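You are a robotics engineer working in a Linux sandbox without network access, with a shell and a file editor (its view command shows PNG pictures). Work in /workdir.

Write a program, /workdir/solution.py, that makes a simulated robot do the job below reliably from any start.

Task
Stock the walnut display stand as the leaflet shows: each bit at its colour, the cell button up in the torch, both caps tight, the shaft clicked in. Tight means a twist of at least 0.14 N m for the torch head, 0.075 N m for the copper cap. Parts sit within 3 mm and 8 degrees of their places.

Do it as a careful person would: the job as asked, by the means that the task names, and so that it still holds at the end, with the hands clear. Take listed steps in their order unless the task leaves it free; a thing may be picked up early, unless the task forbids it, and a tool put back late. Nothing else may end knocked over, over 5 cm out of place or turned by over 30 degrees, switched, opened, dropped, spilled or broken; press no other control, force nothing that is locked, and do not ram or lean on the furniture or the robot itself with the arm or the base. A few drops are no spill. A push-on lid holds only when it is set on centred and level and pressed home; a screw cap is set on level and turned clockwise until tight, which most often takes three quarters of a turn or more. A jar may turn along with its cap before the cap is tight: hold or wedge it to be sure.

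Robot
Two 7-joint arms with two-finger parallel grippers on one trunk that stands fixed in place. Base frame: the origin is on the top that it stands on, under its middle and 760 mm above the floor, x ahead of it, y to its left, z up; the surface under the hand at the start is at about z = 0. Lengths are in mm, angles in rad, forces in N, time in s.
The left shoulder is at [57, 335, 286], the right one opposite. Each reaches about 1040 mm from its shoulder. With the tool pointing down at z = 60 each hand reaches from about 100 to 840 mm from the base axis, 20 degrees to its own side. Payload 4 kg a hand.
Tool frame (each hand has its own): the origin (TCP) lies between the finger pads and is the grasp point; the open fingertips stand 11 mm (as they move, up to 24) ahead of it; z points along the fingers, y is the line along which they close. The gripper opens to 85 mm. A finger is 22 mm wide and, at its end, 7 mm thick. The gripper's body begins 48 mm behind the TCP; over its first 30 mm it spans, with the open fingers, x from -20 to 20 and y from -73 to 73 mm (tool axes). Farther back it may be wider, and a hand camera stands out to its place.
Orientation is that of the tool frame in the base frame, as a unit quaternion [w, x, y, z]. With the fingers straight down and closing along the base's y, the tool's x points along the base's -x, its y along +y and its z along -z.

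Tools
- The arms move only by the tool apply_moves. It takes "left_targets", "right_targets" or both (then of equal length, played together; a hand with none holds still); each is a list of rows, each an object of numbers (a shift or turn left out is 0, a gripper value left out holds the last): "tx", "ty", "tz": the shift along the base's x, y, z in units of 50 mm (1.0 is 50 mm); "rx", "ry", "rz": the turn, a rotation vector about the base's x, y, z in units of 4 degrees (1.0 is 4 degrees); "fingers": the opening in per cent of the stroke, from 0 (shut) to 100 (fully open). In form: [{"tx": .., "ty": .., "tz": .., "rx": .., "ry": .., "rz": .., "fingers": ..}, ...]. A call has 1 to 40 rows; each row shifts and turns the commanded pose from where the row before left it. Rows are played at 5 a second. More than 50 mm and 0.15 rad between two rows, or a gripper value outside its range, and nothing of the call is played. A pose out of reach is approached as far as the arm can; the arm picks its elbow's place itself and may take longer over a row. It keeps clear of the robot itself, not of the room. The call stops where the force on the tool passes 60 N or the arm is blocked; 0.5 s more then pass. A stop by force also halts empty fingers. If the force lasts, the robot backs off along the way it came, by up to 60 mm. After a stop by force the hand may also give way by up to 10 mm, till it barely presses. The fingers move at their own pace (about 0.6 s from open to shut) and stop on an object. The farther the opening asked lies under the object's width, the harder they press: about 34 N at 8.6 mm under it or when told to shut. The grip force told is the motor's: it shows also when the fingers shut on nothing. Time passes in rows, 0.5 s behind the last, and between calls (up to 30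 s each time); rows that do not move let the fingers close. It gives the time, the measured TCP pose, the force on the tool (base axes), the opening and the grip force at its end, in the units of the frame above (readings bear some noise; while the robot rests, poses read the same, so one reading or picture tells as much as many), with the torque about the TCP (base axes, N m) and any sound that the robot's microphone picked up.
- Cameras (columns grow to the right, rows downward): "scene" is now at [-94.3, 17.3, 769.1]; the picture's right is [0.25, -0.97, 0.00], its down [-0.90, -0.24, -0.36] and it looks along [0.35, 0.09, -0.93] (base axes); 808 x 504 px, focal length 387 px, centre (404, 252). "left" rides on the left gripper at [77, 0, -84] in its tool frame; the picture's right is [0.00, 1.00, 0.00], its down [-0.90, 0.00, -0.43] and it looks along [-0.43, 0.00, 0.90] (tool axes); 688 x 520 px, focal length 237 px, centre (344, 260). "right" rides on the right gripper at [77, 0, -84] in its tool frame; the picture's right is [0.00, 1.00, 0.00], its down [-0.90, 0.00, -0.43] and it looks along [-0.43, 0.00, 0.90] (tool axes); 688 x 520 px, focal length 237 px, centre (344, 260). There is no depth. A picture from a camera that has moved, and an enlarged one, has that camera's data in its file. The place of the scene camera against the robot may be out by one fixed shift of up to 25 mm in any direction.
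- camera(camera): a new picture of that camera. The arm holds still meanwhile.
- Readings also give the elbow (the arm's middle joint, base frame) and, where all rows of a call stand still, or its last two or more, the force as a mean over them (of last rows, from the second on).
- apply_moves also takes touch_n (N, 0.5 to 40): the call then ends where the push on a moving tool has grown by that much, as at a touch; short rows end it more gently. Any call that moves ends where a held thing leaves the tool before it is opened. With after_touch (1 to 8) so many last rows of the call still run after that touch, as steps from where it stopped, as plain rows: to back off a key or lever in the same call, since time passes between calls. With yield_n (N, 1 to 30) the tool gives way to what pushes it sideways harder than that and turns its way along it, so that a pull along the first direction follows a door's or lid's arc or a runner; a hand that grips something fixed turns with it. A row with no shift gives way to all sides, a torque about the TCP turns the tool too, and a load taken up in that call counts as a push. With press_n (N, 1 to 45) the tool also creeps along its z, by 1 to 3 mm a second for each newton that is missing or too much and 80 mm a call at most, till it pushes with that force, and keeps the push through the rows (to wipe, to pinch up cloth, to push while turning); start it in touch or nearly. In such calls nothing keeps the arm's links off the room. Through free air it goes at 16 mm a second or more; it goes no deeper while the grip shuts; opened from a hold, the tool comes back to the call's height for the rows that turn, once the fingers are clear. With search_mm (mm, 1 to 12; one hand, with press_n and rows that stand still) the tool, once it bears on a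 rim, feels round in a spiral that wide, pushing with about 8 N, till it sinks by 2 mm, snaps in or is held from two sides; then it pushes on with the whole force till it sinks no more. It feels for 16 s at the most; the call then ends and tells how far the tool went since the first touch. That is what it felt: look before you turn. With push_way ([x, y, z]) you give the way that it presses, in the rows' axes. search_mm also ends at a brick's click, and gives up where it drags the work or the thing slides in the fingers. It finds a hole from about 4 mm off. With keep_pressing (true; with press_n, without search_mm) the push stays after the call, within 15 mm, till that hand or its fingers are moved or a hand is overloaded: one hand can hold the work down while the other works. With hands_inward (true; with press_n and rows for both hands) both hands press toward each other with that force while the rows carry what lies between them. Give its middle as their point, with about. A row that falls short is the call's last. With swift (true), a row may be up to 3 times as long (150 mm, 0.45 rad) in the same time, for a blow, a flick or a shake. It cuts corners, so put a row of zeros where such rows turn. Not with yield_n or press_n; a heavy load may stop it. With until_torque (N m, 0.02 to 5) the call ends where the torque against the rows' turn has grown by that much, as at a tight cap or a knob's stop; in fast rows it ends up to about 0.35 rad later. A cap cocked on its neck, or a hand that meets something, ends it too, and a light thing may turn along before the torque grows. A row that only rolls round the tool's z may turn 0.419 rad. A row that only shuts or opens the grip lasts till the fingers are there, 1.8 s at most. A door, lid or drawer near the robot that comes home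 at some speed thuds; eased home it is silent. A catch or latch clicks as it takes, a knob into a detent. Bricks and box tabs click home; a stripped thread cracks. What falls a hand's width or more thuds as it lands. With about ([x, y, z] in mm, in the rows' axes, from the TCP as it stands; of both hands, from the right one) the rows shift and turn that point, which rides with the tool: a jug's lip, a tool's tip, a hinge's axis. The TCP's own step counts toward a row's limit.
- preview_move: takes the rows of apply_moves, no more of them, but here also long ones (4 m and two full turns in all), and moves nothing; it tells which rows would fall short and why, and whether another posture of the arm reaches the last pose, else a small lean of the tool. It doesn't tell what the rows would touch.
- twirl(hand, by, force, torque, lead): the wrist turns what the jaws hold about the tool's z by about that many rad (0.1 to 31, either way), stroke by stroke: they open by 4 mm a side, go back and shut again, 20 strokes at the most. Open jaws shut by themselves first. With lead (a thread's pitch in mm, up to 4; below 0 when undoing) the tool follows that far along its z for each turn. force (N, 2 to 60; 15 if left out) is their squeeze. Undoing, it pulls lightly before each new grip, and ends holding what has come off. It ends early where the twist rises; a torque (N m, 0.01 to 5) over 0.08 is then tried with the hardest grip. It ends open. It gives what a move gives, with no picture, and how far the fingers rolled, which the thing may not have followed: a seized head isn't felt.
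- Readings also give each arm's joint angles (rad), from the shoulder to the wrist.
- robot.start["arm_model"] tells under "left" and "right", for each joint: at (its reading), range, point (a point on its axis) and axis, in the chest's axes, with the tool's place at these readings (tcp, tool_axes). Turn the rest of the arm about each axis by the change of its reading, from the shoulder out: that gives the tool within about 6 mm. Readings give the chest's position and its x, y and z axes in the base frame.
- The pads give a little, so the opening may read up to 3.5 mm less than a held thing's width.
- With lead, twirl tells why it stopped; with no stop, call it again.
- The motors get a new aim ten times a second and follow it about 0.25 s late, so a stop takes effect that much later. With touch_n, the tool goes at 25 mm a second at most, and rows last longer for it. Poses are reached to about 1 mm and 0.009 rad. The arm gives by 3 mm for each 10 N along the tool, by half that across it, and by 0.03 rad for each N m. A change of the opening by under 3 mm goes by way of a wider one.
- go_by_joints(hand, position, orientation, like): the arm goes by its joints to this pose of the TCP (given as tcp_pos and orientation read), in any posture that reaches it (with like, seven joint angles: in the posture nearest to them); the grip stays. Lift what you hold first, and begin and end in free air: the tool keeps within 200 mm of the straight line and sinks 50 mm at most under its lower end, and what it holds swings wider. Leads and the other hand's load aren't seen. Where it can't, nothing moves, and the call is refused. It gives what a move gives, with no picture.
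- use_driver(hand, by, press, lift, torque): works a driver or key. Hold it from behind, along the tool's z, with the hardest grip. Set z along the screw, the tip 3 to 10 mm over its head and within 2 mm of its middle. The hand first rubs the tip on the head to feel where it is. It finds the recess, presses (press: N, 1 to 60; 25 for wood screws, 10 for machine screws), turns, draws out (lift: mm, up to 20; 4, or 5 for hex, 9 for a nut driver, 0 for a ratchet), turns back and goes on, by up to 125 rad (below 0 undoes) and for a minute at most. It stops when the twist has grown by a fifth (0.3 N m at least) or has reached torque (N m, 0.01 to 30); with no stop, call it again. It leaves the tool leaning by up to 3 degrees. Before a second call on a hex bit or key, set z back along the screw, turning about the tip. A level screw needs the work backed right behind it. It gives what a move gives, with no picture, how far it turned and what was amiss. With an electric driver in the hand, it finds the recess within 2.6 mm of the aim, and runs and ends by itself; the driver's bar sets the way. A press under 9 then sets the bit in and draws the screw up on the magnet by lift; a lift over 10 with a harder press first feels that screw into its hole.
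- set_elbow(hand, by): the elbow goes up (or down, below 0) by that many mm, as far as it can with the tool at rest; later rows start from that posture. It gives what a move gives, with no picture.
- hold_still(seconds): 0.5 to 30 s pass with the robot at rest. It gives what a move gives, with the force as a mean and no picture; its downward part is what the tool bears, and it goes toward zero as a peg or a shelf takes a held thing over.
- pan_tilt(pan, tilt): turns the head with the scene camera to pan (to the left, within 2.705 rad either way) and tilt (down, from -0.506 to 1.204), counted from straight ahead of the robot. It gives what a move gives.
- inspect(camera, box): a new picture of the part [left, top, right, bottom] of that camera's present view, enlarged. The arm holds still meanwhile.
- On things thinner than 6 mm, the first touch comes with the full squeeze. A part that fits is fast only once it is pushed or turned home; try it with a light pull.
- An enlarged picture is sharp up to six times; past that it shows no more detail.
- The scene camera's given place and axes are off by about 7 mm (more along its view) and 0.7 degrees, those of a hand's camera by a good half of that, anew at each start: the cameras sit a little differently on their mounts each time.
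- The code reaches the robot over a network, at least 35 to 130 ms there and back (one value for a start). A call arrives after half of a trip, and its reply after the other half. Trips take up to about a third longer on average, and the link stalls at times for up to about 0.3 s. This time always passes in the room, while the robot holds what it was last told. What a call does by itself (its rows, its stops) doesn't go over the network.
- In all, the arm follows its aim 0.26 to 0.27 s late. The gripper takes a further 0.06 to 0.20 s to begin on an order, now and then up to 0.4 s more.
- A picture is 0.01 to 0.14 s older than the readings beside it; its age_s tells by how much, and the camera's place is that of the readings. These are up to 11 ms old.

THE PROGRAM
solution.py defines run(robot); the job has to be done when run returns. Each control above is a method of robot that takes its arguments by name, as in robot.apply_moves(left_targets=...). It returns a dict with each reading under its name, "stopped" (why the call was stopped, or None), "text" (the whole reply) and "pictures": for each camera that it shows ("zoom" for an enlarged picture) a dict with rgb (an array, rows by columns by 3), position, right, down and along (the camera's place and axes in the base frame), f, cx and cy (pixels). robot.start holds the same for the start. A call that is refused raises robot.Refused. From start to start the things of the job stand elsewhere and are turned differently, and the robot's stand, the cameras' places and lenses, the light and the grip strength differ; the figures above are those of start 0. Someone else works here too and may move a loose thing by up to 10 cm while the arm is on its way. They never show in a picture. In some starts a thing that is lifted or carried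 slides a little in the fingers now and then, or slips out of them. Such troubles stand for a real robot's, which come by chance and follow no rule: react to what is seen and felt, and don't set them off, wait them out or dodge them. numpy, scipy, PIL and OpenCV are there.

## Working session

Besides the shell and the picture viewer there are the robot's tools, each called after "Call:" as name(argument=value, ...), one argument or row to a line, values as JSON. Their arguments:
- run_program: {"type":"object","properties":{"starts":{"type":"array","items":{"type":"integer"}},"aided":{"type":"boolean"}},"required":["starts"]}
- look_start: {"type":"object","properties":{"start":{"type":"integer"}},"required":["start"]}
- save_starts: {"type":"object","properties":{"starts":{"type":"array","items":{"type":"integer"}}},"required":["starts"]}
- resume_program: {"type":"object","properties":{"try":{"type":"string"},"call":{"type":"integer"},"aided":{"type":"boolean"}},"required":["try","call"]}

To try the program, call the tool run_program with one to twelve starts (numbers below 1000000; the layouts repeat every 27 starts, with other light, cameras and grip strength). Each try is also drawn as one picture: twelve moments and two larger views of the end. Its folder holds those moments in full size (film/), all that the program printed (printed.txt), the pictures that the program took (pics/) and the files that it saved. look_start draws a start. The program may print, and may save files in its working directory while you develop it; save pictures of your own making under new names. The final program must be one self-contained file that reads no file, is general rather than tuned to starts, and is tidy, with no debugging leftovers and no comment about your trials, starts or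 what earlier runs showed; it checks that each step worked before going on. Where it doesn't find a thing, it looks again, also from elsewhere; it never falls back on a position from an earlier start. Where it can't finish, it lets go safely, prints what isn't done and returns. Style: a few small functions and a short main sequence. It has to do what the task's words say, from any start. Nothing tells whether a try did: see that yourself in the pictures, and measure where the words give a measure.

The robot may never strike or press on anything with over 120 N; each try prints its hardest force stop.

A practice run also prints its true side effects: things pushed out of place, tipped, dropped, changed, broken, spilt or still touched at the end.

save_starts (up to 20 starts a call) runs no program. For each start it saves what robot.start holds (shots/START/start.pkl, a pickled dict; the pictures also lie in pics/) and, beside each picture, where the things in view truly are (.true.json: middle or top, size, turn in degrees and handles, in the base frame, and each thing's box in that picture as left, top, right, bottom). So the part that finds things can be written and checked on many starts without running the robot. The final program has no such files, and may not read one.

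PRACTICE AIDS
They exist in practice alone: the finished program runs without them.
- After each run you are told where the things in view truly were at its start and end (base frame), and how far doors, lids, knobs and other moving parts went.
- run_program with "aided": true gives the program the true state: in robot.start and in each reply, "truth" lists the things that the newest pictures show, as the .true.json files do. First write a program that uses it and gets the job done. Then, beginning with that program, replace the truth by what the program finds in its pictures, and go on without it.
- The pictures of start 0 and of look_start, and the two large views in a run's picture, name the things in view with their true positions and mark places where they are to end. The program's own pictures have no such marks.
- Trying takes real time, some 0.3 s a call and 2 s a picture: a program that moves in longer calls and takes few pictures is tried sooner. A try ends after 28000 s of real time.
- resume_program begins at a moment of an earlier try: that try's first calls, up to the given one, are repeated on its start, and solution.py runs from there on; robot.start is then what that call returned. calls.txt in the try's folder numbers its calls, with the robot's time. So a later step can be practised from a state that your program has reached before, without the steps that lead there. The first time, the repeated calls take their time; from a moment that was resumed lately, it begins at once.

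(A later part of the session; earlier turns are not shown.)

```bash
cd /workdir; ls dev dev/src dev/bak; wc -l dev/src/*; cat dev/build.sh; ls runs | tail -20
```

```text
dev:
a.py
ba0.py
ba1.py
bak
base0.py
build.sh
cal0.pkl
cal0.py
ed.py
fitmodel.py
hook.py
lg
lh
main.py
mont.py
rec.py
src
st.py
t1.py
t10.py
t11.py
t12.py
t13.py
t14.py
t15.py
t16.py
t17.py
t18.py
t1b.py
t2.py
t20.py
t21.py
t22.py
t3.py
t4.py
t5.py
t6.py
t7.py
t8.py
t9.py
tools.py
truth.pkl
x_cap.py
x_peck.py

dev/bak:
src017
src019
src020

dev/src:
a_model.py
b_vision.py
c_motion.py
d_plan.py
e_job.py
  410 dev/src/a_model.py
  587 dev/src/b_vision.py
  187 dev/src/c_motion.py
  231 dev/src/d_plan.py
  546 dev/src/e_job.py
 1961 total
#!/bin/bash
# usage: build.sh [clean | python dict]
cd /workdir/dev; cat src/[a-z]_*.py > main.py
if [ "$1" = clean ]; then cp main.py ../solution.py; else (cat main.py; sed "s|^#CFG|_CFG = ${1:-{\}}|" hook.py) > ../solution.py; fi
python3 -m py_compile ../solution.py && wc -l main.py
017_start37
017_start43
017_start47
017_start48
017_start49
018_start20
018_start21
018_start3
018_start6
019_start0
019_start20
019_start5
019_start6
020_start55
020_start61
020_start63
020_start65
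021_start0
021_start63
021_start65
```

```bash
cd /workdir/dev; cat src/e_job.py
```

```text
# ---------------------------------------------------------------- what is where

TOURS = [[(340, 190), (450, 400), (210, 330)],      # x and sideways distance of the hands for overviews
         [(330, 480), (480, 250), (230, 110)]]
SURE = 0.3                                          # support that counts as seeing a thing


class Bench:
    """All that is known about the hands and the things on the table."""

    def __init__(self, robot):
        self.hands = [Hand(robot, "right"), Hand(robot, "left")]
        self.stand, *self.trays = make_boards()
        self.leaflet = make_leaflet()
        self.parts = make_parts(self.stand, *self.trays)
        self.clutter = None                         # while the table is yet to be looked over
        self.first_views, self.first_solids = [], []
        self.failures, self.done = [], []
        for part in self.parts[4:]:
            part.parent, part.local = part.tray, pose(*part.nest)

    def things(self):
        """The things whose place is known."""
        def is_known(thing):
            return not isinstance(thing, Thing) or thing.local is not None and is_known(thing.parent)

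        return [thing for thing in [self.stand, *self.trays, self.leaflet, *self.parts] if is_known(thing)]

    def riders(self, board):
        return [part for part in self.parts if part.parent is board and part.local is not None]

    def obstacles(self, but=None):
        resting = [thing for thing in self.things() if thing is not but and not isinstance(thing.parent, Hand)]
        return Obstacles(solids_of(resting), np.full(GROUND.shape[:2], 125) if self.clutter is None else self.clutter)

    def lose(self, thing, news="is not where it was"):
        if isinstance(thing, Part):
            thing.last = thing.middle
        thing.parent = thing.local = self.clutter = None
        raise Mishap(f"the {thing.name} {news}")

    def screen(self):
        """The leaflet's solids, which hide what is behind them."""
        return [] if self.leaflet.local is None else solids_of([self.leaflet])

    def bad_luck(self, hand, tool):
        """The cost of poses like those in or over which the hand has failed before."""
        return sum(cost for other, failed, cost in self.failures if other is hand
                   and norm((tool - failed)[:2, 3]) < 25 and norm((tool - failed)[:3, :3]) < 0.55)


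def park(bench, hand):
    if not hand.parked:
        travel(bench, hand, pose(290, 520 * hand.sign, 330, 150 * hand.sign) @ DOWN)
        hand.parked = True


def make_room(bench, hand):
    """Parks the other hand."""
    park(bench, next(other for other in bench.hands if other is not hand))


def tour(bench, stations):
    """Takes both hands from station to station high over the table; gives each hand as it arrives."""
    for x, y in stations:
        for hand in sorted(bench.hands, key=lambda hand: hand.sign * hand.measured[1, 3]):
            target = pose(x, y * hand.sign, 390) @ DOWN
            if hand.is_contorted():
                hand.move(raised(hand.aim, max(390 - hand.aim[2, 3], 0)))
                hand.by_joints(target)
            travel(bench, hand, target, 85)
        yield from bench.hands


def overviews(bench, stations):
    return [hand.picture((145, 0, 543, 301)) for hand in tour(bench, stations)]


def enlargements(bench, stations, points):
    """For each point, enlarged pictures of it from those stations that have it in plain view."""
    views = [[] for _ in points]
    for hand in tour(bench, stations) if points else ():
        taken, eye = [], hand.pose @ hand.lens.pose
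        for point, own in zip(points, views):
            x, y, z = apply(inv(eye), point)
            sightline = np.linspace(point, eye[:3, 3], 50)
            is_clear = np.all(floor_under(sightline, bench.screen() + TRUNK) < sightline[:, 2])
            if is_clear and abs(x) < z and -z < y < 0.25 * z and len(own) < 5:
                view = next((view for view in taken if view.shows(point, 160)), None) or hand.look(point, 110)
                taken.append(view)
                own.append(view)
    return views


def close_views(bench, hand):
    """Pictures of the stand from three places, with the wrist turned three ways."""
    x, y = bench.stand.pose[:2, 3]
    make_room(bench, hand)
    views = []
    for wrist, aside in ((2.1, -40), (0, 0), (-2.1, 40), (-1, 0), (1, 40)):
        tools = [pose(max(x, 215), y + aside * hand.sign, 175, yaw) @ pose(30) @ DOWN for yaw in range(0, 360, 10)]
        tool = min(tools, key=lambda tool: abs(posture(hand.sign, tool)[6] - wrist))
        if len(views) < 3 and hand.can_reach(tool):
            travel(bench, hand, tool)
            views.append(hand.picture((165, 40, 523, 311)))
    return views


def calibrate(bench, views):
    """Learns how each camera sits on its hand from pictures of the stand; tells whether that worked."""
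    stand = bench.stand
    if not any(find_board([view], stand) > 1.2 * SURE for view in views):
        return False
    rough, matches = stand.pose, []
    yaws = np.arctan2(rough[1, 0], rough[0, 0]) / DEG + np.arange(-6, 7, 3)
    for view in views + [view for hand in bench.hands for view in close_views(bench, hand)]:
        if find_board([view], stand, yaws=yaws) > SURE and norm((stand.pose - rough)[:3, 3]) < 25:
            matches.append(Match(view, stand, [], 3))
    stand.local = rough
    views = [match.view for match in matches]
    if len(views) < 6:
        return False
    unknowns = [(stand, rigid(rough[:3, 3]), (20, 20, 0, 0, 0, 5))]
    unknowns += [(hand.lens, LENS, (3, 3, 3, 0.5, 0.5, 0.5)) for hand in bench.hands]
    adjust([(view, stand) for view in views], unknowns, [], (15, 3, 2, 1.5, 1), matches)
    if min(support([view], [stand], []) for view in views) > 0.8 * SURE:
        return True
    for hand in bench.hands:
        hand.lens.local = LENS
    return False


def find_boards(bench, views):
    """Confirms or finds the stand, the trays and the leaflet; those not seen become unknown."""
    taken = []
    for board in [bench.stand, *bench.trays, bench.leaflet]:
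        riders = bench.riders(board)
        yaws = range(-110, -69, 2) if board is bench.leaflet else range(0, 360, 3)
        score = 0 if board.local is None else slide(views, board, riders, (4, 2), 5, riders) + 0.08
        if score < 1.3 * SURE:
            score, board.local = max((score, board.local), (find_board(views, board, riders, taken, yaws), board.local),
                                     key=lambda fit: fit[0])
        if score < (0.8 if bench.first_views else 1) * SURE:
            board.local = None
        else:
            taken.append(board)
    for hand in bench.hands if bench.leaflet in taken else ():
        sheet = [apply(bench.leaflet.pose, bench.leaflet.holes[0])]
        paper = np.vstack([view.rgb[view.mask(sheet, -5)] for view in views if view.lens is hand.lens])
        if len(paper) > 2000:
            white = np.percentile(paper, 60, axis=0)
            hand.lens.gains = white.mean() / white


def cues_for(bench, part, views, earlier):
    """Marks in the overviews what has changed since earlier ones, or else what may be the part by its looks."""
    parts = [thing for thing in bench.things() if isinstance(thing, Part)]
    ignored, cues = solids_of(parts) + bench.screen(), []
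    holes = [apply(board.pose, hole) for board in bench.things() if board not in parts for hole in board.holes]
    stand = solids_of({bench.stand} & set(bench.things()))
    for view, before in itertools.zip_longest(views, earlier):
        if before:
            small = [hole for hole in holes if np.ptp(hole, axis=0).max() < 36]
            cues.append(cue(view, novelty(view, before, bench.first_solids), ignored + small))
        elif part.colour:
            cues.append(cue(view, without_long_patches(view, likeness(view, part.colour), part), ignored + stand))
        else:
            cues.append(cue(view, without_long_patches(view, novelty(view), part), ignored + holes))
    return cues


def settle(bench, part):
    """Notes what a part that was found stands in, or that it lies flat if it all but does."""
    for parent, place in part.places(bench.things()):
        off = inv(parent.pose @ place) @ part.pose
        is_there = norm((apply(off, part.centre) - part.centre) / [3, 3, 6]) < 1 and off[2, 2] > 0.98
        if is_there and (part.turns > 1 or part.faces == 24 or off[0, 0] > 0.99):
            part.parent, part.local = parent, place
            return
    up = grip_frames(part)[0][:3, 2]
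    if up @ part.pose[2, :3] > np.cos(4 * DEG):
        middle = rigid(part.middle)
        flat = middle @ rigid(turn=np.cross(part.pose[:3, :3] @ up, [0, 0, 1])) @ inv(middle) @ part.pose
        lowest = apply(flat, part.corners)[:, 2].min()
        floor = min((0, 19, 32), key=lambda z: abs(z - lowest))
        if abs(floor - lowest) < 3.2:
            part.local = raised(flat, floor - lowest)


def leads_for(bench, part, views, cues):
    """The places that deserve a closer look for a part."""
    others = bench.things()
    spots = sightings(cues, part, others)
    for parent, place in part.places(others) if bench.first_views else ():
        part.parent, part.local = parent, place
        if support(views, [part], others) > 0.7 * SURE:
            spots = [part.middle] + [spot for spot in spots if norm(spot - part.middle) > 25]
    part.parent = part.local = None
    return spots


def search(bench, parts, views, earlier, stations, least):
    """Looks closely at the places where the overviews suggest each part; the clearest finds come first."""
    leads, finds, others = [], [], bench.things()
    for part in parts:
        cues = cues_for(bench, part, views, earlier)
        if not bench.first_views and part.tray in others:
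            part.parent, part.local = part.tray, pose(*part.nest)
            if outline_scores(cues, part, part.pose[None, :3, :3], part.middle[None], 1.5)[0] > 0.32:
                continue
            part.parent = part.local = None
        leads += [(part, cues, spot) for spot in leads_for(bench, part, views, cues)]
    for (part, cues, spot), close in zip(leads, enlargements(bench, stations, [spot for *_, spot in leads])):
        if len(close) > 1:
            finds.append((examine(cues, close, part, spot, others) * nearness(part, spot), part, part.pose))
            part.local = None
    for score, part, where in sorted(finds, key=lambda find: -find[0]):
        gaps = [norm(other.middle - apply(where, part.centre)) for other in parts if other.local is not None]
        if score > least and part.local is None and min(gaps, default=99) > 18:
            part.put(None, where)
            settle(bench, part)


def survey(bench, wanted, views=None):
    """Looks over the table, from further stations too, till the boards and the parts wanted are found."""
    bench.clutter = None
    views, stations = views or overviews(bench, TOURS[0]), TOURS[0]
    for attempt in range(0 if bench.first_views else 1, 3):
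        if attempt == 2:
            views, stations = views + overviews(bench, TOURS[1]), TOURS[0] + TOURS[1]
        find_boards(bench, views)
        search(bench, [part for part in wanted if part.local is None], views,
               bench.first_views * (attempt != 1), stations[::-1], (0.4, 0.46, 0.36)[attempt])
        missing = [thing.name for thing in [bench.stand, *bench.trays, bench.leaflet, *wanted] if thing.local is None]
        if not missing:
            break
        print("Not seen so far:", ", ".join(missing))
    bench.clutter = map_clutter(views, bench.things(), bench.screen())


def get_bearings(bench):
    """Calibrates the cameras and finds everything, keeping the first pictures to compare later ones with."""
    for _ in range(3):
        views = overviews(bench, TOURS[0])
        if calibrate(bench, views):
            survey(bench, bench.parts[:4], views)
            bench.first_views = views
            bench.first_solids = solids_of(thing for thing in bench.things() if isinstance(thing, Part))
            return
    raise Mishap("the stand cannot be made out")


def sight(bench, view, thing, least=SURE):
    """Refines the place of a thing from a close picture; tells whether it is there."""
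    before, others = thing.local, bench.things()
    if isinstance(thing, Part):
        score = refit([view], thing, others, 2 if thing.parent else 7)
    else:
        score = slide([view], thing, others, (4, 2, 1), 4, bench.riders(thing) if thing in bench.trays else ())
    if score < SURE:
        thing.local = before
    return score >= least


def look_down(bench, thing, point):
    """A close picture of a point on a tray or on the rail, which also refines the place of what carries it."""
    point = apply(thing.pose, point)
    hand, board = bench.hands[int(point[1] > 0)], thing.parent or thing
    tools = [pose(*point[:2], 170, yaw) @ DOWN for yaw in range(0, 360, 30)]
    obstacles = bench.obstacles()
    make_room(bench, hand)
    travel(bench, hand, min(tools, key=lambda tool: strain(hand, tool) + obstacles.crowding(tool, 85)
                            + abs(posture(hand.sign, tool)[6] - hand.reading("joint angles")[6])), 85)
    view = hand.look(point, 100)
    if not sight(bench, view, board):
        bench.lose(board)
    return view


def match_bits(bench, rail):
    """Gives each bit the hole in the rail whose dot has its colour."""
    view = look_down(bench, rail, (0, 0, 16))
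    dots = np.array([spot_colour(view, apply(rail.pose, level(ring(1.2), 16, x, -6))) for x, _ in RAIL_HOLES])
    bits = [part for part in bench.parts if part.holder is rail]
    view = look_down(bench, rail.tray, (0, -3, 30))
    bands = [side_colour(view, bit) for bit in bits]
    seen = [support([view], [bit], bench.things()) for bit in bits]
    misfit = np.abs(np.subtract.outer(dots, bands)) - np.outer(1 - np.abs(dots), seen)
    places = [(bit.nest, bit.parent, bit.local) for bit in bits]
    for bit, dot, k in zip(bits, dots, linear_sum_assignment(misfit)[1]):
        bit.nest, bit.parent, bit.local = places[k]
        bit.colour = (np.angle(dot) / DEG, 20, 0.2) if abs(dot) > 0.5 else None


# ---------------------------------------------------------------- the steps

def hover_over(tool, opening):
    """A pose above a grasp from which the camera sees the part and the fingers are clear of it."""
    lowest = apply(tool, hand_points(round(opening)))[:, 2].min()
    return raised(tool, max(70, 100 - lowest))


def check_place(bench, view, part):
    """Refines the place of a part, or of what it rides on, from a close picture."""
    if part.parent and not sight(bench, view, part.parent):
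        bench.lose(part.parent)
    parent, local, score = part.parent, part.local, support([view], [part], bench.things())
    if parent is None or score < 1.3 * SURE:
        found = refit([view], part, bench.things(), 7)
        if parent and found < score + 0.08:
            part.local, found = local, score
        if found < 0.9 * SURE:
            bench.lose(part)
    if part.name == "compass" and part.pose[2, 2] > 0.9:
        part.local = part.local @ pose(yaw=needle_turn(view, part))


def shove(bench, part):
    """Pushes a part that the fingers cannot get round to where there is more room."""
    hand, start, end = Planner(bench, part).shove()
    make_room(bench, hand)
    travel(bench, hand, hover_over(start, 0), 0)
    hand.move(start, 5, touch_n=4) or hand.move(end, 5, touch_n=10)
    hand.move(hover_over(hand.aim, 0), 15)
    bench.failures.append((hand, start, 20))
    bench.lose(part, "had to be pushed clear")


def approach(bench, part):
    """Plans, hovers over the part and looks, till the picture bears out the plan."""
    for _ in range(5):
        plan = plan_move(bench, part) or shove(bench, part)
        hand, assumed, span = plan.hand, part.pose, plan.grip.span
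        tool = assumed @ plan.grip.tool
        travel(bench, hand, hover_over(tool, span), span + GAP + 20)
        if "fall short" in hand.preview(path(hand.aim, tool)):
            bench.failures.append((hand, tool, 10))
            continue
        check_place(bench, hand.look(part.middle, 110 if part.parent else 25 + part.size.max() / 2), part)
        moved = inv(assumed) @ part.pose
        if norm(moved[:3, 3]) < 5 and norm(turn_of(moved)[:2 if part.faces == part.turns == 24 else 3]) < 10 * DEG:
            return plan
    raise Mishap(f"the {part.name} cannot be got at")


def pick(bench, part, plan):
    """Lowers the fingers round the part, feeling for anything in the way, shuts them and lifts."""
    hand, above, tool, span = plan.hand, plan.hand.aim, part.pose @ plan.grip.tool, plan.grip.span
    heights, tips = part.heights, apply(tool, hand_points(round(span)))[:, 2].min()
    thin = tips < heights.min() + 1.3
    hand.play(path(hand.aim, raised(tool, heights.max() + 8 - tips), 15), span + GAP)
    touched = hand.move(raised(tool, -1.5 * thin), 2.5 if thin else 5, touch_n=2.5 if thin else 4)
    blocked = touched and hand.pose[2, 3] > tool[2, 3] + 1.8 or not hand.is_at(tool)
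    off = (inv(tool) @ hand.pose)[:3, 3] * [0.7, 0, 0.7]
    if not blocked:
        hand.grip(0)
    if blocked or not -4.5 < hand.opening - span < 3.5:
        hand.grip(span + GAP + 4)
        hand.move(raised(hand.aim, above[2, 3] - hand.aim[2, 3]), 15)
        bench.failures.append((hand, tool, 4))
        bench.lose(part, "was missed by the fingers")
    part.parent, part.local = hand, inv(plan.grip.tool @ rigid(off))
    hand.load, hand.span, hand.heard = part, hand.opening, ""
    hand.move(raised(hand.aim, 20), 7)


def take_aim(bench, hand, goal, touching):
    """Looks at the load and the goal together; gives the tool's pose that puts the one in the other."""
    mouth = apply(goal.pose, hand.load.centre)
    mouth[2] = apply(goal.pose, hand.load.corners)[:, 2].min() + goal.depth
    view = hand.look(mouth + [0, 0, 8], 50) if touching else hand.look(mouth + [0, 0, 18], 100)
    if goal.parent and unit(view.eye[:3, 3] - mouth)[2] > 0.5:
        board = goal.parent.parent or goal.parent
        if not touching and not sight(bench, view, board):
            bench.lose(board)
        if goal.parent is not board:
            sight(bench, view, goal.parent)
    fit_load(view, hand.load, bench.things())
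    if touching:
        fit_swing(view, hand.load)
    return goal.pose @ inv(hand.load.local)


def insert(bench, hand, goal, tool):
    """Lowers the load into its goal. Where it lands on the rim, looks, lifts a little and aims again."""
    part = hand.load
    for aside in [(0, 0)] * 5 + [*ring(1.5, 5)]:
        aimed = pose(*aside) @ tool
        inside = raised(aimed, max(goal.depth - 3, -2.5))
        if not hand.move(raised(aimed, goal.depth + 3), 5, touch_n=5):
            hand.play(path(hand.aim, inside, 1.2) + path(inside, raised(aimed, -2.5 if goal.drop else -7), 2.5),
                      touch_n=5)
        if hand.pose[2, 3] - tool[2, 3] < goal.depth - 1.4 or not goal.depth:
            break
        tool = take_aim(bench, hand, goal, True)
    if part.clicks and goal.parent is part.holder:
        hand.move(raised(hand.aim, -8 - goal.depth), 2.5, touch_n=22)
        return "snap" in hand.heard or "click" in hand.heard
    if goal.depth and hand.pose[2, 3] - tool[2, 3] > 1.2:
        hand.move(raised(aimed, -3.5), 2.5, touch_n=10)
    return hand.pose[2, 3] - tool[2, 3] < (goal.depth / 3 if goal.depth else 5)


def is_caught(hand):
    """Whether a cap has taken its thread: lifted off the rim, it is then still held from the side."""
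    lifted = raised(hand.aim, 5.5)
    hand.move(lifted)
    held = hand.move(lifted @ pose(y=6), 2, touch_n=3)
    hand.move(lifted)
    return bool(held)


def set_on(bench, hand, goal, tool):
    """Lowers a cap on its neck. Where it lands on the rim, rubs it lightly round till the thread catches."""
    turns = np.arange(32)
    spiral = np.minimum(1 + turns / 8, 4.5) * np.exp(0.9j * turns)
    for attempt in range(4):
        hand.move(raised(tool, goal.depth + 3), 5, touch_n=5) or hand.move(raised(tool, -7), 1.2, touch_n=4)
        if attempt:
            pressed = raised(hand.aim, -1.2)
            hand.play([pose(spot.real, spot.imag) @ pressed for spot in spiral] + [pressed])
        if is_caught(hand):
            return bool(hand.move(raised(tool, -7), 2, touch_n=4))
        tool = take_aim(bench, hand, goal, True)
    return False


def let_go(hand):
    """Opens the fingers and draws the hand back."""
    hand.load = None
    hand.grip(hand.span + GAP + 1)
    hand.move(hover_over(hand.aim, hand.span), 15)


def put(bench, hand, goal):
    """Carries the load to a goal, puts it in and lets go."""
    part = hand.load
    lower = set_on if part.torque and goal.parent is part.holder else insert
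    for _ in range(2):
        travel(bench, hand, raised(goal.pose @ inv(part.local), goal.depth + SLIDE))
        if lower(bench, hand, goal, take_aim(bench, hand, goal, False)):
            part.parent, part.local = goal.parent, goal.local
            let_go(hand)
            return
        hand.move(raised(hand.aim, 10), 10)
    bench.failures.append((hand, hand.aim, 4))
    raise Mishap(f"the {part.name} does not go in")


def put_back(bench, hand, origin):
    """Returns the load to where it came from, or else lowers it till it touches something and lets go."""
    part = hand.load
    try:
        put(bench, hand, origin)
    except Mishap:
        if hand.load:
            hand.move(raised(hand.aim, -hand.aim[2, 3]), 5, touch_n=4)
            let_go(hand)
        bench.lose(part, "could not be put back")


def confirm(bench, hand, part):
    """Looks whether a part that was let go is where it should be, if enough of it is in view."""
    view = hand.look(part.middle, 70)
    if tally([view], [part], bench.things())[1] > 40 and not sight(bench, view, part, 0):
        bench.lose(part)


def carry(bench, part):
    """Takes a part one move nearer to its seat; if that fails, back to where it was."""
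    plan = approach(bench, part)
    sunk = solids_of([part.parent])[0][:, 2].max() - part.heights.min() if part.parent else 0
    origin = Goal(part.parent, part.local, sunk * (sunk > 1))
    pick(bench, part, plan)
    try:
        put(bench, plan.hand, plan.goal)
    except Mishap:
        if plan.hand.load:
            put_back(bench, plan.hand, origin)
        raise
    confirm(bench, plan.hand, part)


def screw(bench, part):
    """Turns a cap that sits on its neck clockwise till it is tight."""
    obstacles, (span, _, length) = bench.obstacles(but=part), part.size
    grip = pose(z=part.holds[0] + 1) @ DOWN @ pose(z=-fingertip(span))

    def cost(hand, yaw):
        sweep = [part.pose @ pose(yaw=yaw - back) @ grip for back in range(0, 136, 45)]
        wrist = hand.sign * posture(hand.sign, sweep[0])[6]
        return (4 * hand.parked + abs(wrist + 1) + bench.bad_luck(hand, sweep[0])
                + sum(strain(hand, tool) + obstacles.crowding(tool, span + GAP) for tool in sweep))

    hand, yaw = min(itertools.product(bench.hands, range(0, 360, 20)), key=lambda way: cost(*way))
    tool = part.pose @ pose(yaw=yaw) @ grip
    make_room(bench, hand)
    travel(bench, hand, hover_over(tool, span), span + GAP + 4)
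    hand.move(raised(tool, length), 20)
    reason = hand.move(tool, 5, touch_n=4)
    for _ in range(4):
        reason = reason or hand.call("twirl", hand=hand.side, by=24, force=15, torque=part.torque, lead=1.5)
    sunk = tool[2, 3] - hand.measured[2, 3]
    hand.grip(span + GAP + 4)
    hand.move(hover_over(hand.aim, span), 15)
    if "torque asked for" not in (reason or ""):
        bench.failures.append((hand, tool, 4))
        bench.lose(part, "is not tight")
    part.local = raised(part.local, -np.clip(sunk, 0, 4))
    confirm(bench, hand, part)


def stock(bench, part):
    """Gets one part into its place, looking afresh after each mishap."""
    for _ in range(12):
        try:
            if bench.clutter is None or part not in bench.things():
                survey(bench, [part])
            if not {part, bench.stand} <= set(bench.things()):
                return
            if part.parent is not part.holder:
                carry(bench, part)
            if part.parent is part.holder:
                if part.torque:
                    screw(bench, part)
                if part.name == "bit rail" and part.tray in bench.things():
                    match_bits(bench, part)
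                bench.done.append(part)
                return
        except Mishap as mishap:
            print(f"{part.name}: {mishap}")


def run(robot):
    bench = Bench(robot)
    try:
        get_bearings(bench)
        for part in bench.parts:
            if part.holder is bench.stand or part.holder in bench.done:
                stock(bench, part)
    except Mishap as mishap:
        print(mishap)
    for hand in bench.hands:
        park(bench, hand)
    undone = [part.name for part in bench.parts if part not in bench.done]
    print("Not done: " + ", ".join(undone) if undone else "The stand is stocked.")
```

```bash
cd /workdir/dev; cat src/c_motion.py src/d_plan.py
```

```text
# ---------------------------------------------------------------- moving a hand

SLIDE = 33  # how far a load may slide down between the pads on its way


def path(start, end, step=40, whole_turns=0):
    """Poses from start to end, a row apart: a straight line, a swing of the tool's z and a roll."""
    axis = np.cross(start[:3, 2], end[:3, 2])
    swing = unit(axis) * np.arctan2(norm(axis), start[:3, 2] @ end[:3, 2])
    roll = turn_of(inv(rigid(turn=swing) @ start) @ end)[2] + 2 * np.pi * whole_turns
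    shift = (end - start)[:3, 3]
    count = int(np.ceil(max(norm(shift) / step, np.hypot(norm(swing), roll) / 0.145) - 0.01))
    poses = []
    for share in np.arange(1, count + 1) / max(count, 1):
        poses.append(rigid(turn=swing * share) @ start @ rigid(turn=(0, 0, roll * share)))
        poses[-1][:3, 3] = start[:3, 3] + shift * share
    return poses


def rows_through(poses):
    keys = "tx", "ty", "tz", "rx", "ry", "rz"
    return [dict(zip(keys, map(float, [*(b - a)[:3, 3] / 50, *turn_of(b @ inv(a)) / (4 * DEG)])))
            for a, b in zip(poses, poses[1:])]


class Hand:
    """One arm with its gripper and camera.

    pose is where the tool is. aim is where its rows count from: the robot does not tell it, and
    the tool scatters round it, the more so after long rows, so it is averaged over the moves since a stop.
    """

    def __init__(self, robot, side):
        self.robot, self.side, self.sign = robot, side, 1 if side == "left" else -1
        self.lens = Lens(side + " camera", local=LENS)
        self.reply, self.load, self.span, self.parked = robot.start, None, 0, False
        self.pose, self.aim, self.moves, self.heard = self.measured, self.measured, 0, ""
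        self.lens.compare(reported_pose(robot.start["pictures"][side]), self.measured)

    def reading(self, name):
        return self.reply[f"{self.side}_{name}"]

    @property
    def measured(self):
        w, *xyz = self.reading("orientation")
        return rigid(self.reading("tcp_pos"), Rotation.from_quat([*xyz, w]).as_rotvec())

    @property
    def opening(self):
        return self.reading("opening")

    def call(self, control, stride=20, **arguments):
        """Uses a control that ends with a step of about that stride; tells why it stopped, if it did."""
        self.reply = getattr(self.robot, control)(**arguments)
        before, self.pose = self.pose, self.measured
        self.heard += self.reply.get("heard") or ""
        if self.reply["stopped"] or not self.is_at(self.aim):
            self.aim, self.moves = self.pose, 1
        elif norm((self.pose - before)[:3, 3]) > 2:
            weight = 1 / (1 + (stride / 20) ** 2)
            self.moves = min(self.moves + weight, 8)
            self.aim = blend(self.aim, self.pose, weight / self.moves)
        self.check_load()
        return self.reply["stopped"]

    def rows(self, rows, **guard):
        stride = 50 * norm([rows[-1].get(key, 0) for key in ("tx", "ty", "tz")])
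        return self.call("apply_moves", stride, **{self.side + "_targets": rows}, **guard)

    def play(self, poses, opening=None, **guard):
        """Goes through poses; tells why it stopped, if it did."""
        for first in range(0, len(poses), 40):
            rows = rows_through([self.aim, *poses[first:first + 40]])
            if opening is not None:
                rows[len(rows) // 2]["fingers"] = min(opening / 0.85, 100)
            self.aim = poses[first:first + 40][-1]
            if self.rows(rows, **guard):
                return self.reply["stopped"]
        return None

    def move(self, target, step=40, **guard):
        return self.play(path(self.aim, target, step), **guard)

    def grip(self, opening):
        self.rows([{"fingers": min(opening / 0.85, 100)}])

    def check_load(self):
        """Notes the loss of what the hand should hold."""
        if self.load and self.opening < self.span / 2:
            part, self.load = self.load, None
            part.last, part.parent, part.local = part.middle, None, None
            raise Mishap(f"the {part.name} slipped out of the fingers")

    def is_at(self, target):
        off = inv(target) @ self.measured
        return norm(off[:3, 3]) < 6 and norm(turn_of(off)) < 0.04

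    def preview(self, poses):
        return self.robot.preview_move(**{self.side + "_targets": rows_through([self.aim, *poses])})["text"]

    def can_reach(self, target):
        """Whether the robot knows a posture that takes the tool there, clear of its own body."""
        poses = path(self.aim, raised(target, 120), whole_turns=self.way_round(target))[::-4][::-1]
        text = self.preview([*poses, target])
        return "fall short" not in text or "another" in text

    def by_joints(self, target):
        """Goes to a pose in free air and takes the usual posture there."""
        *xyz, w = Rotation.from_matrix(target[:3, :3]).as_quat()
        before, self.aim, self.moves = self.aim, target, 8
        try:
            self.call("go_by_joints", hand=self.side, position=target[:3, 3].tolist(),
                      orientation=[float(value) for value in (w, *xyz)], like=posture(self.sign, target).tolist())
        except self.robot.Refused:
            self.aim, self.moves = before, 0

    def is_contorted(self):
        """Whether the elbow or the wrist has strayed from the usual posture."""
        angles, usual = np.array(self.reading("joint angles")), posture(self.sign, self.measured)
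        return (norm(self.reading("elbow") - elbow_for(self.sign, self.measured)) > 110
                or np.abs(angles - usual)[[1, 3, 5]].max() > 0.6 or np.abs(angles - usual)[[0, 2, 4]].max() > 1.5)

    def way_round(self, target):
        """The whole turns to add to the shortest roll so that the wrist stays within its range."""
        wanted = self.sign * (posture(self.sign, target)[6] - self.reading("joint angles")[6])
        return round((wanted - turn_of(inv(self.pose) @ target)[2]) / (2 * np.pi))

    def picture(self, box):
        picture = self.robot.inspect(camera=self.side, box=[int(round(side)) for side in box])["pictures"]["zoom"]
        self.lens.compare(reported_pose(picture), self.measured)
        view = View(picture, self.lens, self.opening)
        self.pose = view.tool
        return view

    def look(self, point, half_width):
        """An enlarged picture of what lies round a point."""
        camera = self.robot.start["pictures"][self.side]
        x, y, z = apply(inv(self.measured @ self.lens.pose), point)
        size = np.array(camera["rgb"].shape[1::-1])
        half = size / 2 * np.clip(2 * camera["f"] * half_width / z / size[0], 1 / 6, 0.99)
        centre = np.clip([camera["cx"] + camera["f"] * x / z, camera["cy"] + camera["f"] * y / z], half, size - half)
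        return self.picture([*centre - half, *centre + half])


def route(hand, target, obstacles):
    """Poses along a low way over to a target that keeps the hand and its load clear of everything."""
    points = hand_points(round(hand.opening))[::3]
    if hand.load:
        slid = raised(hand.pose @ hand.load.local, 10 - SLIDE)
        points = np.vstack([points, apply(inv(hand.pose) @ slid, hand.load.corners)])
    heights = np.array([hand.aim[2, 3], target[2, 3]])
    start, end = raised(hand.aim, heights.min() - heights[0]), raised(target, heights.min() - heights[1])
    straight = [start, *path(start, end, 30 if hand.load else 38, hand.way_round(target))]
    shares, sideways = np.linspace(0, 1, len(straight)), unit(np.cross((end - start)[:3, 3], [0, 0, 1]))
    ways = []
    for bulge in (0, -40, 40, -80, 80) if hand.load and len(straight) > 4 else (0,):
        poses = [rigid(bulge * np.sin(np.pi * share) * sideways) @ where for share, where in zip(shares, straight)]
        rise = obstacles.headroom(np.vstack([apply(where, points) for where in poses]))
        rises = np.interp(shares, (0, 1), np.maximum(heights - heights.min(), rise))
        poses = [raised(where, by) for where, by in zip(poses, rises)]
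        if not bulge or min(slack(hand.sign, where) for where in poses) > 0.15:
            ways.append((max(rise, 0) + abs(bulge) / 3, poses))
    return min(ways, key=lambda way: way[0])[1]


def travel(bench, hand, target, opening=None):
    """Takes a hand up, over and down to a pose in free air."""
    if hand.parked:
        hand.parked, hand.moves = False, 0.2
    obstacles = bench.obstacles()
    if hand.is_contorted():
        hand.move(raised(route(hand, target, obstacles)[0], 70))
        hand.by_joints(hand.aim)
    corners = [hand.aim, *route(hand, target, obstacles), target]
    hand.play([where for start, end in zip(corners, corners[1:]) for where in path(start, end, 45)], opening)
    if not hand.is_at(target):
        way = route(hand, target, obstacles)
        up, over = (raised(end, max(way[0][2, 3], way[-1][2, 3]) + 90 - end[2, 3]) for end in (hand.aim, target))
        hand.move(up)
        hand.by_joints(over)
        if hand.is_at(over):
            hand.play(path(hand.aim, target), opening)
    if not hand.is_at(target):
        bench.failures.append((hand, target, 10))
        raise Mishap(f"the {hand.side} hand cannot get there")


# ---------------------------------------------------------------- choosing a grasp

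LEANS = 0, 15, -15, 28, -28, 42, -42, 56    # of the tool, for a part that stays the same way up
TIPPING_LEANS = 25, 35, 45, 55, 65          # for one that is turned a quarter over on its way
WIDEST = 78                                 # that the fingers can take


@dataclass
class Goal:
    """Where a part is to rest: on what (None for the table) and in which pose on it."""
    parent: Thing
    local: np.ndarray
    depth: float = 0    # how far it is put in
    drop: float = 0     # how much farther it slides in when let go
    cost: float = 0

    @property
    def pose(self):
        """The part's pose when it is let go."""
        return raised(self.local if self.parent is None else self.parent.pose @ self.local, self.drop)


@dataclass
class Grip:
    tool: np.ndarray    # the tool's pose on the part
    span: float         # the part's width between the pads
    up: np.ndarray      # the part's own direction that is up when it is put down
    cost: float


@dataclass
class Plan:
    hand: Hand
    grip: Grip
    goal: Goal
    cost: float


def grip_frames(part):
    """Frames on a part whose z is up as it rests, and along whose y the fingers can close."""
    up = part.pose[2, :3]
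    if abs(up[2]) > 0.75:
        return [pose(pitch=0 if up[2] > 0 else 180) @ pose(yaw=360 * k / part.faces) for k in range(part.faces)]
    step = {2: 90, 6: 30, 24: 0.1}[part.faces]
    side = pose(yaw=step * round(np.arctan2(up[1], up[0]) / DEG / step), pitch=90)
    return [side @ pose(yaw=yaw) for yaw in (0, 90, 180, 270)]


def tip_level(corners, reach):
    """Where along an axis the fingertips end: by reach past the part's middle, or just short of its end."""
    low, middle = corners.min(), (corners.min() + corners.max()) / 2
    return max(low + 0.4 + 0.15 * (middle - low), middle - reach)


def keeping_holds(part, frame, corners):
    """Holds that keep a part the same way up: x and z of the fingertips' middle, lean and cost."""
    touching = corners[corners[:, 1] > corners[:, 1].max() - 0.2]
    holds, offsets, top, middle = part.holds, part.offsets, touching[:, 2].max(), 0
    if part.upset(frame[:3, 2]):
        middle, aside = (corners[:, 0].min() + corners[:, 0].max()) / 2, max(np.ptp(corners[:, 0]) / 4, 7)
        offsets = [by for by in aside * np.array([0, 0.5, -0.5, 1, -1])
                   if touching[:, 0].min() - 8 < middle + by < touching[:, 0].max() + 8]
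        holds = [tip_level(corners[:, 2], 9)]
    for lean, (rank, hold), offset in itertools.product(LEANS, enumerate(holds), offsets):
        sine = np.sin(lean * DEG)
        if hold < top:
            x = middle + offset - sine * min((top - hold) / 3, 10)
            yield x, hold + 11 * abs(sine), lean, 0.7 * rank + abs(offset) / 30


def tipping_holds(part, frame, corners, side):
    """The same for holds that tip a part over till the frame's x, or its opposite, is up."""
    along = side * corners[:, 0]
    touching = along[corners[:, 1] > corners[:, 1].max() - 0.2]
    for lean in TIPPING_LEANS:
        sine, cosine = np.sin(lean * DEG), np.cos(lean * DEG)
        low = tip_level(corners[:, 2], 22 * sine)
        bite = (corners[:, 2].min() + corners[:, 2].max()) / 2 - low
        holds = [*part.holds, part.depth + 1.5] if side * frame[2, 0] > 0.9 else []
        for hold in [*holds, tip_level(along, 22 * cosine)]:
            covered = hold + 22 * cosine + bite * np.array([-cosine / sine, sine / cosine])
            overlap = min(covered[1], touching.max()) - max(covered[0], touching.min())
            if overlap > -0.5:
                yield side * (hold + 11 * cosine), low + 11 * sine, side * lean, 8 / (overlap + 2)


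def grips(part):
    """The ways to hold a part as it rests, the best first."""
    found = []
    for frame in grip_frames(part):
        corners = apply(inv(frame), part.corners)
        span, y = np.ptp(corners[:, 1]), (corners[:, 1].min() + corners[:, 1].max()) / 2
        kinds = [(frame[:3, 2], keeping_holds(part, frame, corners))]
        if part.upset(frame[:3, 2]):
            kinds += [(side * frame[:3, 0], tipping_holds(part, frame, corners, side)) for side in (1, -1)]
        for up, holds in kinds if span < WIDEST else ():
            for x, z, lean, cost in holds:
                tool = frame @ pose(x, y, z, pitch=lean) @ DOWN @ pose(z=-fingertip(span))
                leans = np.arccos(np.clip(-np.array([part.pose[2, :3], up]) @ tool[:3, 2], -1, 1)) / DEG
                found.append(Grip(tool, span, up, cost + np.mean((leans / 15) ** 1.5) + span / 20))
    return sorted(found, key=lambda grip: grip.cost)


def strain(hand, tool):
    """0 if the arm takes a pose with ease, more as it gets awkward, and infinite if it cannot."""
    free = min(slack(hand.sign, tool), slack(hand.sign, raised(tool, 90)) + 0.05)
    return np.inf if free < 0.04 else 30 * max(0.45 - free, 0) ** 2 + max(-hand.sign * tool[1, 3] - 30, 0) / 100


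class Planner:
    """Weighs the ways to move one part while all else stays where it is."""

    def __init__(self, bench, part):
        self.bench, self.part, self.obstacles, self.costs = bench, part, bench.obstacles(but=part), {}

    def cost_at(self, hand, tool, span):
        key = hand.side, round(span), np.round(tool * [30, 30, 30, 1.5]).astype(int).tobytes()
        if key not in self.costs:
            cost = strain(hand, tool)
            self.costs[key] = cost if cost == np.inf else cost + self.obstacles.crowding(tool, span + GAP)
        return self.costs[key] + self.bench.bad_luck(hand, tool)

    def best(self, goals):
        """The easiest way to take the part to one of the goals; None if there is none."""
        best, least, goals = None, np.inf, sorted(goals, key=lambda goal: goal.cost)
        ends = np.reshape([goal.pose for goal in goals], (-1, 4, 4))
        for grip, hand in itertools.product(grips(self.part), self.bench.hands):
            pick, cost, fitting = self.part.pose @ grip.tool, grip.cost + hand.parked, ends[:, 2, :3] @ grip.up > 0.9
            if not fitting.any() or cost + goals[0].cost >= least or self.cost_at(hand, pick, grip.span) == np.inf:
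                continue
            wrist = posture(hand.sign, pick)[6]
            cost += self.cost_at(hand, pick, grip.span) + 0.2 * abs(wrist - hand.reading("joint angles")[6])
            for goal, end in zip(itertools.compress(goals, fitting), ends[fitting] @ grip.tool):
                total = cost + goal.cost + 300 * (1 - goal.pose[2, :3] @ grip.up)
                total += self.cost_at(hand, end, grip.span) if total < least else 0
                total += 0.2 * abs(wrist - posture(hand.sign, end)[6]) if total < least else 0
                if total < least:
                    best, least = Plan(hand, grip, goal, total), total
        return best

    def seats(self):
        """The seat in each way round; failing that, the part may be let go once it is a third in."""
        part = self.part
        ways = [(part.depth, part.drop, 0)] + [(part.depth / 3, part.drop + part.depth * 2 / 3, 8)] * (part.depth > 5)
        return [Goal(part.holder, pose(*part.seat) @ pose(yaw=360 * k / part.turns), *way)
                for way in ways for k in range(part.turns)]

    def rests(self):
        """Poses in which the part could be set down on bare table, or back in its nest."""
        part, room = self.part, self.obstacles.room()
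        frames = [frame for frame in grip_frames(part)[:4] if np.ptp(part.corners @ frame[:3, 1]) < WIDEST]
        ups = [frame[:3, axis] * side for frame in frames[:1 if abs(part.pose[2, 2]) > 0.75 else 2]
               for axis, side in ((2, 1), (0, 1), (0, -1))]
        for up, spot in itertools.product(np.unique(np.round(ups, 5) + 0, axis=0), list(free_spots(room, part))):
            turn = rigid(turn=Rotation.align_vectors([[0, 0, 1]], [up])[0].as_rotvec()) @ rigid(-part.centre)
            corners = apply(turn, part.corners)
            lowest, height = corners[:, 2].min(), np.ptp(corners[:, 2])
            slender = height / min(cv2.minAreaRect(corners[corners[:, 2] < lowest + height / 2, :2].astype("f"))[1])
            for yaw in range(0, 360, 30) if slender < 8.3 and part.upset(up) <= part.upset(part.pose[2]) else ():
                where = pose(*spot, yaw) @ raised(turn, -lowest)
                if map_value(room, apply(where, [*part.corners, part.centre])).min() > 9:
                    yield Goal(None, where, cost=slender ** 2 / 8)
        yield Goal(part.tray, pose(*part.nest), 19 - apply(pose(*part.nest), part.corners)[:, 2].min())

    def detours(self):
        """The rests in each way round, with the cost of going on from them to the seat."""
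        part, origin, goals, seats = self.part, (self.part.parent, self.part.local), [], self.seats()
        for rest in list(self.rests()):
            part.parent, part.local = rest.parent, rest.local
            onward = self.best(seats)
            cost = rest.cost + 4 + (onward.cost if onward else 40 + 20 * part.upset(part.pose[2]))
            goals += [Goal(rest.parent, rest.local @ pose(yaw=yaw), rest.depth, cost=cost)
                      for yaw in range(0, 360, 360 // min(part.faces, part.turns))]
        part.parent, part.local = origin
        return goals

    def shove(self):
        """A hand, and the first and last pose of its shut fingers as they push the part toward more room."""
        corners, room, ways = apply(self.part.pose, self.part.corners), self.obstacles.room(), []
        hull = cv2.convexHull(corners[:, :2].astype(np.float32))[:, 0]
        outline = dotted(sides_of([level(hull, 0)]), 2)[0]
        for heading, length in itertools.product(range(0, 360, 10), (25, 50, 90, 140, 200)):
            way = pose(*self.part.middle[:2], corners[:, 2].min() + 1.5, heading)
            track = apply(way, np.outer(np.linspace(0, length, 20), [1, 0, 0]))
            if map_value(room, track).min() > 0 and 130 < track[-1, 0] < 520:
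                along, aside, _ = apply(inv(way), outline).T
                gained = min(map_value(room, outline + length * way[:3, 0]).min(), 40)
                ways.append((length / 15 - gained, way @ pose(along[np.abs(aside) < 12].min()), length))
        for _, way, length in sorted(ways, key=lambda way: way[0])[:60]:
            options = []
            for hand, yaw, lean in itertools.product(self.bench.hands, range(0, 360, 90), (0, 25, -25)):
                tools = [way @ pose(x, 0, abs(lean) / 5, yaw, lean) @ DOWN @ pose(z=-fingertip(0))
                         for x in np.linspace(-18, length - 10, 4)]
                options.append((sum(self.cost_at(hand, tool, -GAP) for tool in tools), hand, tools[0], tools[-1]))
            cost, *best = min(options, key=lambda option: option[0])
            if cost < 60:
                return best
        raise Mishap(f"no hand can get at the {self.part.name}")


def free_spots(room, part, count=6):
    """Bare places on the table, those at a handy distance from the robot first."""
    merit = np.minimum(room, 60) - np.abs(GROUND[..., 0] - 320) / 8 - norm(GROUND - part.middle, axis=2) / 30
    merit[(room < 25) | (GROUND[..., 0] < 150) | (np.abs(GROUND[..., 1]) > 480)] = -np.inf
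    while count and merit.max() > -np.inf:
        spot, count = GROUND[np.unravel_index(merit.argmax(), merit.shape)], count - 1
        merit[norm(GROUND - spot, axis=2) < 90] = -np.inf
        yield spot


def plan_move(bench, part):
    """The easiest move toward the seat whose two ends the robot says that it can reach, if there is one."""
    planner = Planner(bench, part)
    goals, detours = planner.seats(), None
    for _ in range(15):
        plan = planner.best(goals)
        if detours is None and (plan is None or plan.cost > 22):
            detours = planner.detours()
            goals += detours
            plan = planner.best(goals)
        if plan is None:
            break
        make_room(bench, plan.hand)
        ends = (end @ plan.grip.tool for end in (part.pose, plan.goal.pose))
        beyond = next((tool for tool in ends if not plan.hand.can_reach(tool)), None)
        if beyond is None:
            return plan
        bench.failures.append((plan.hand, beyond, np.inf))
    return None
```

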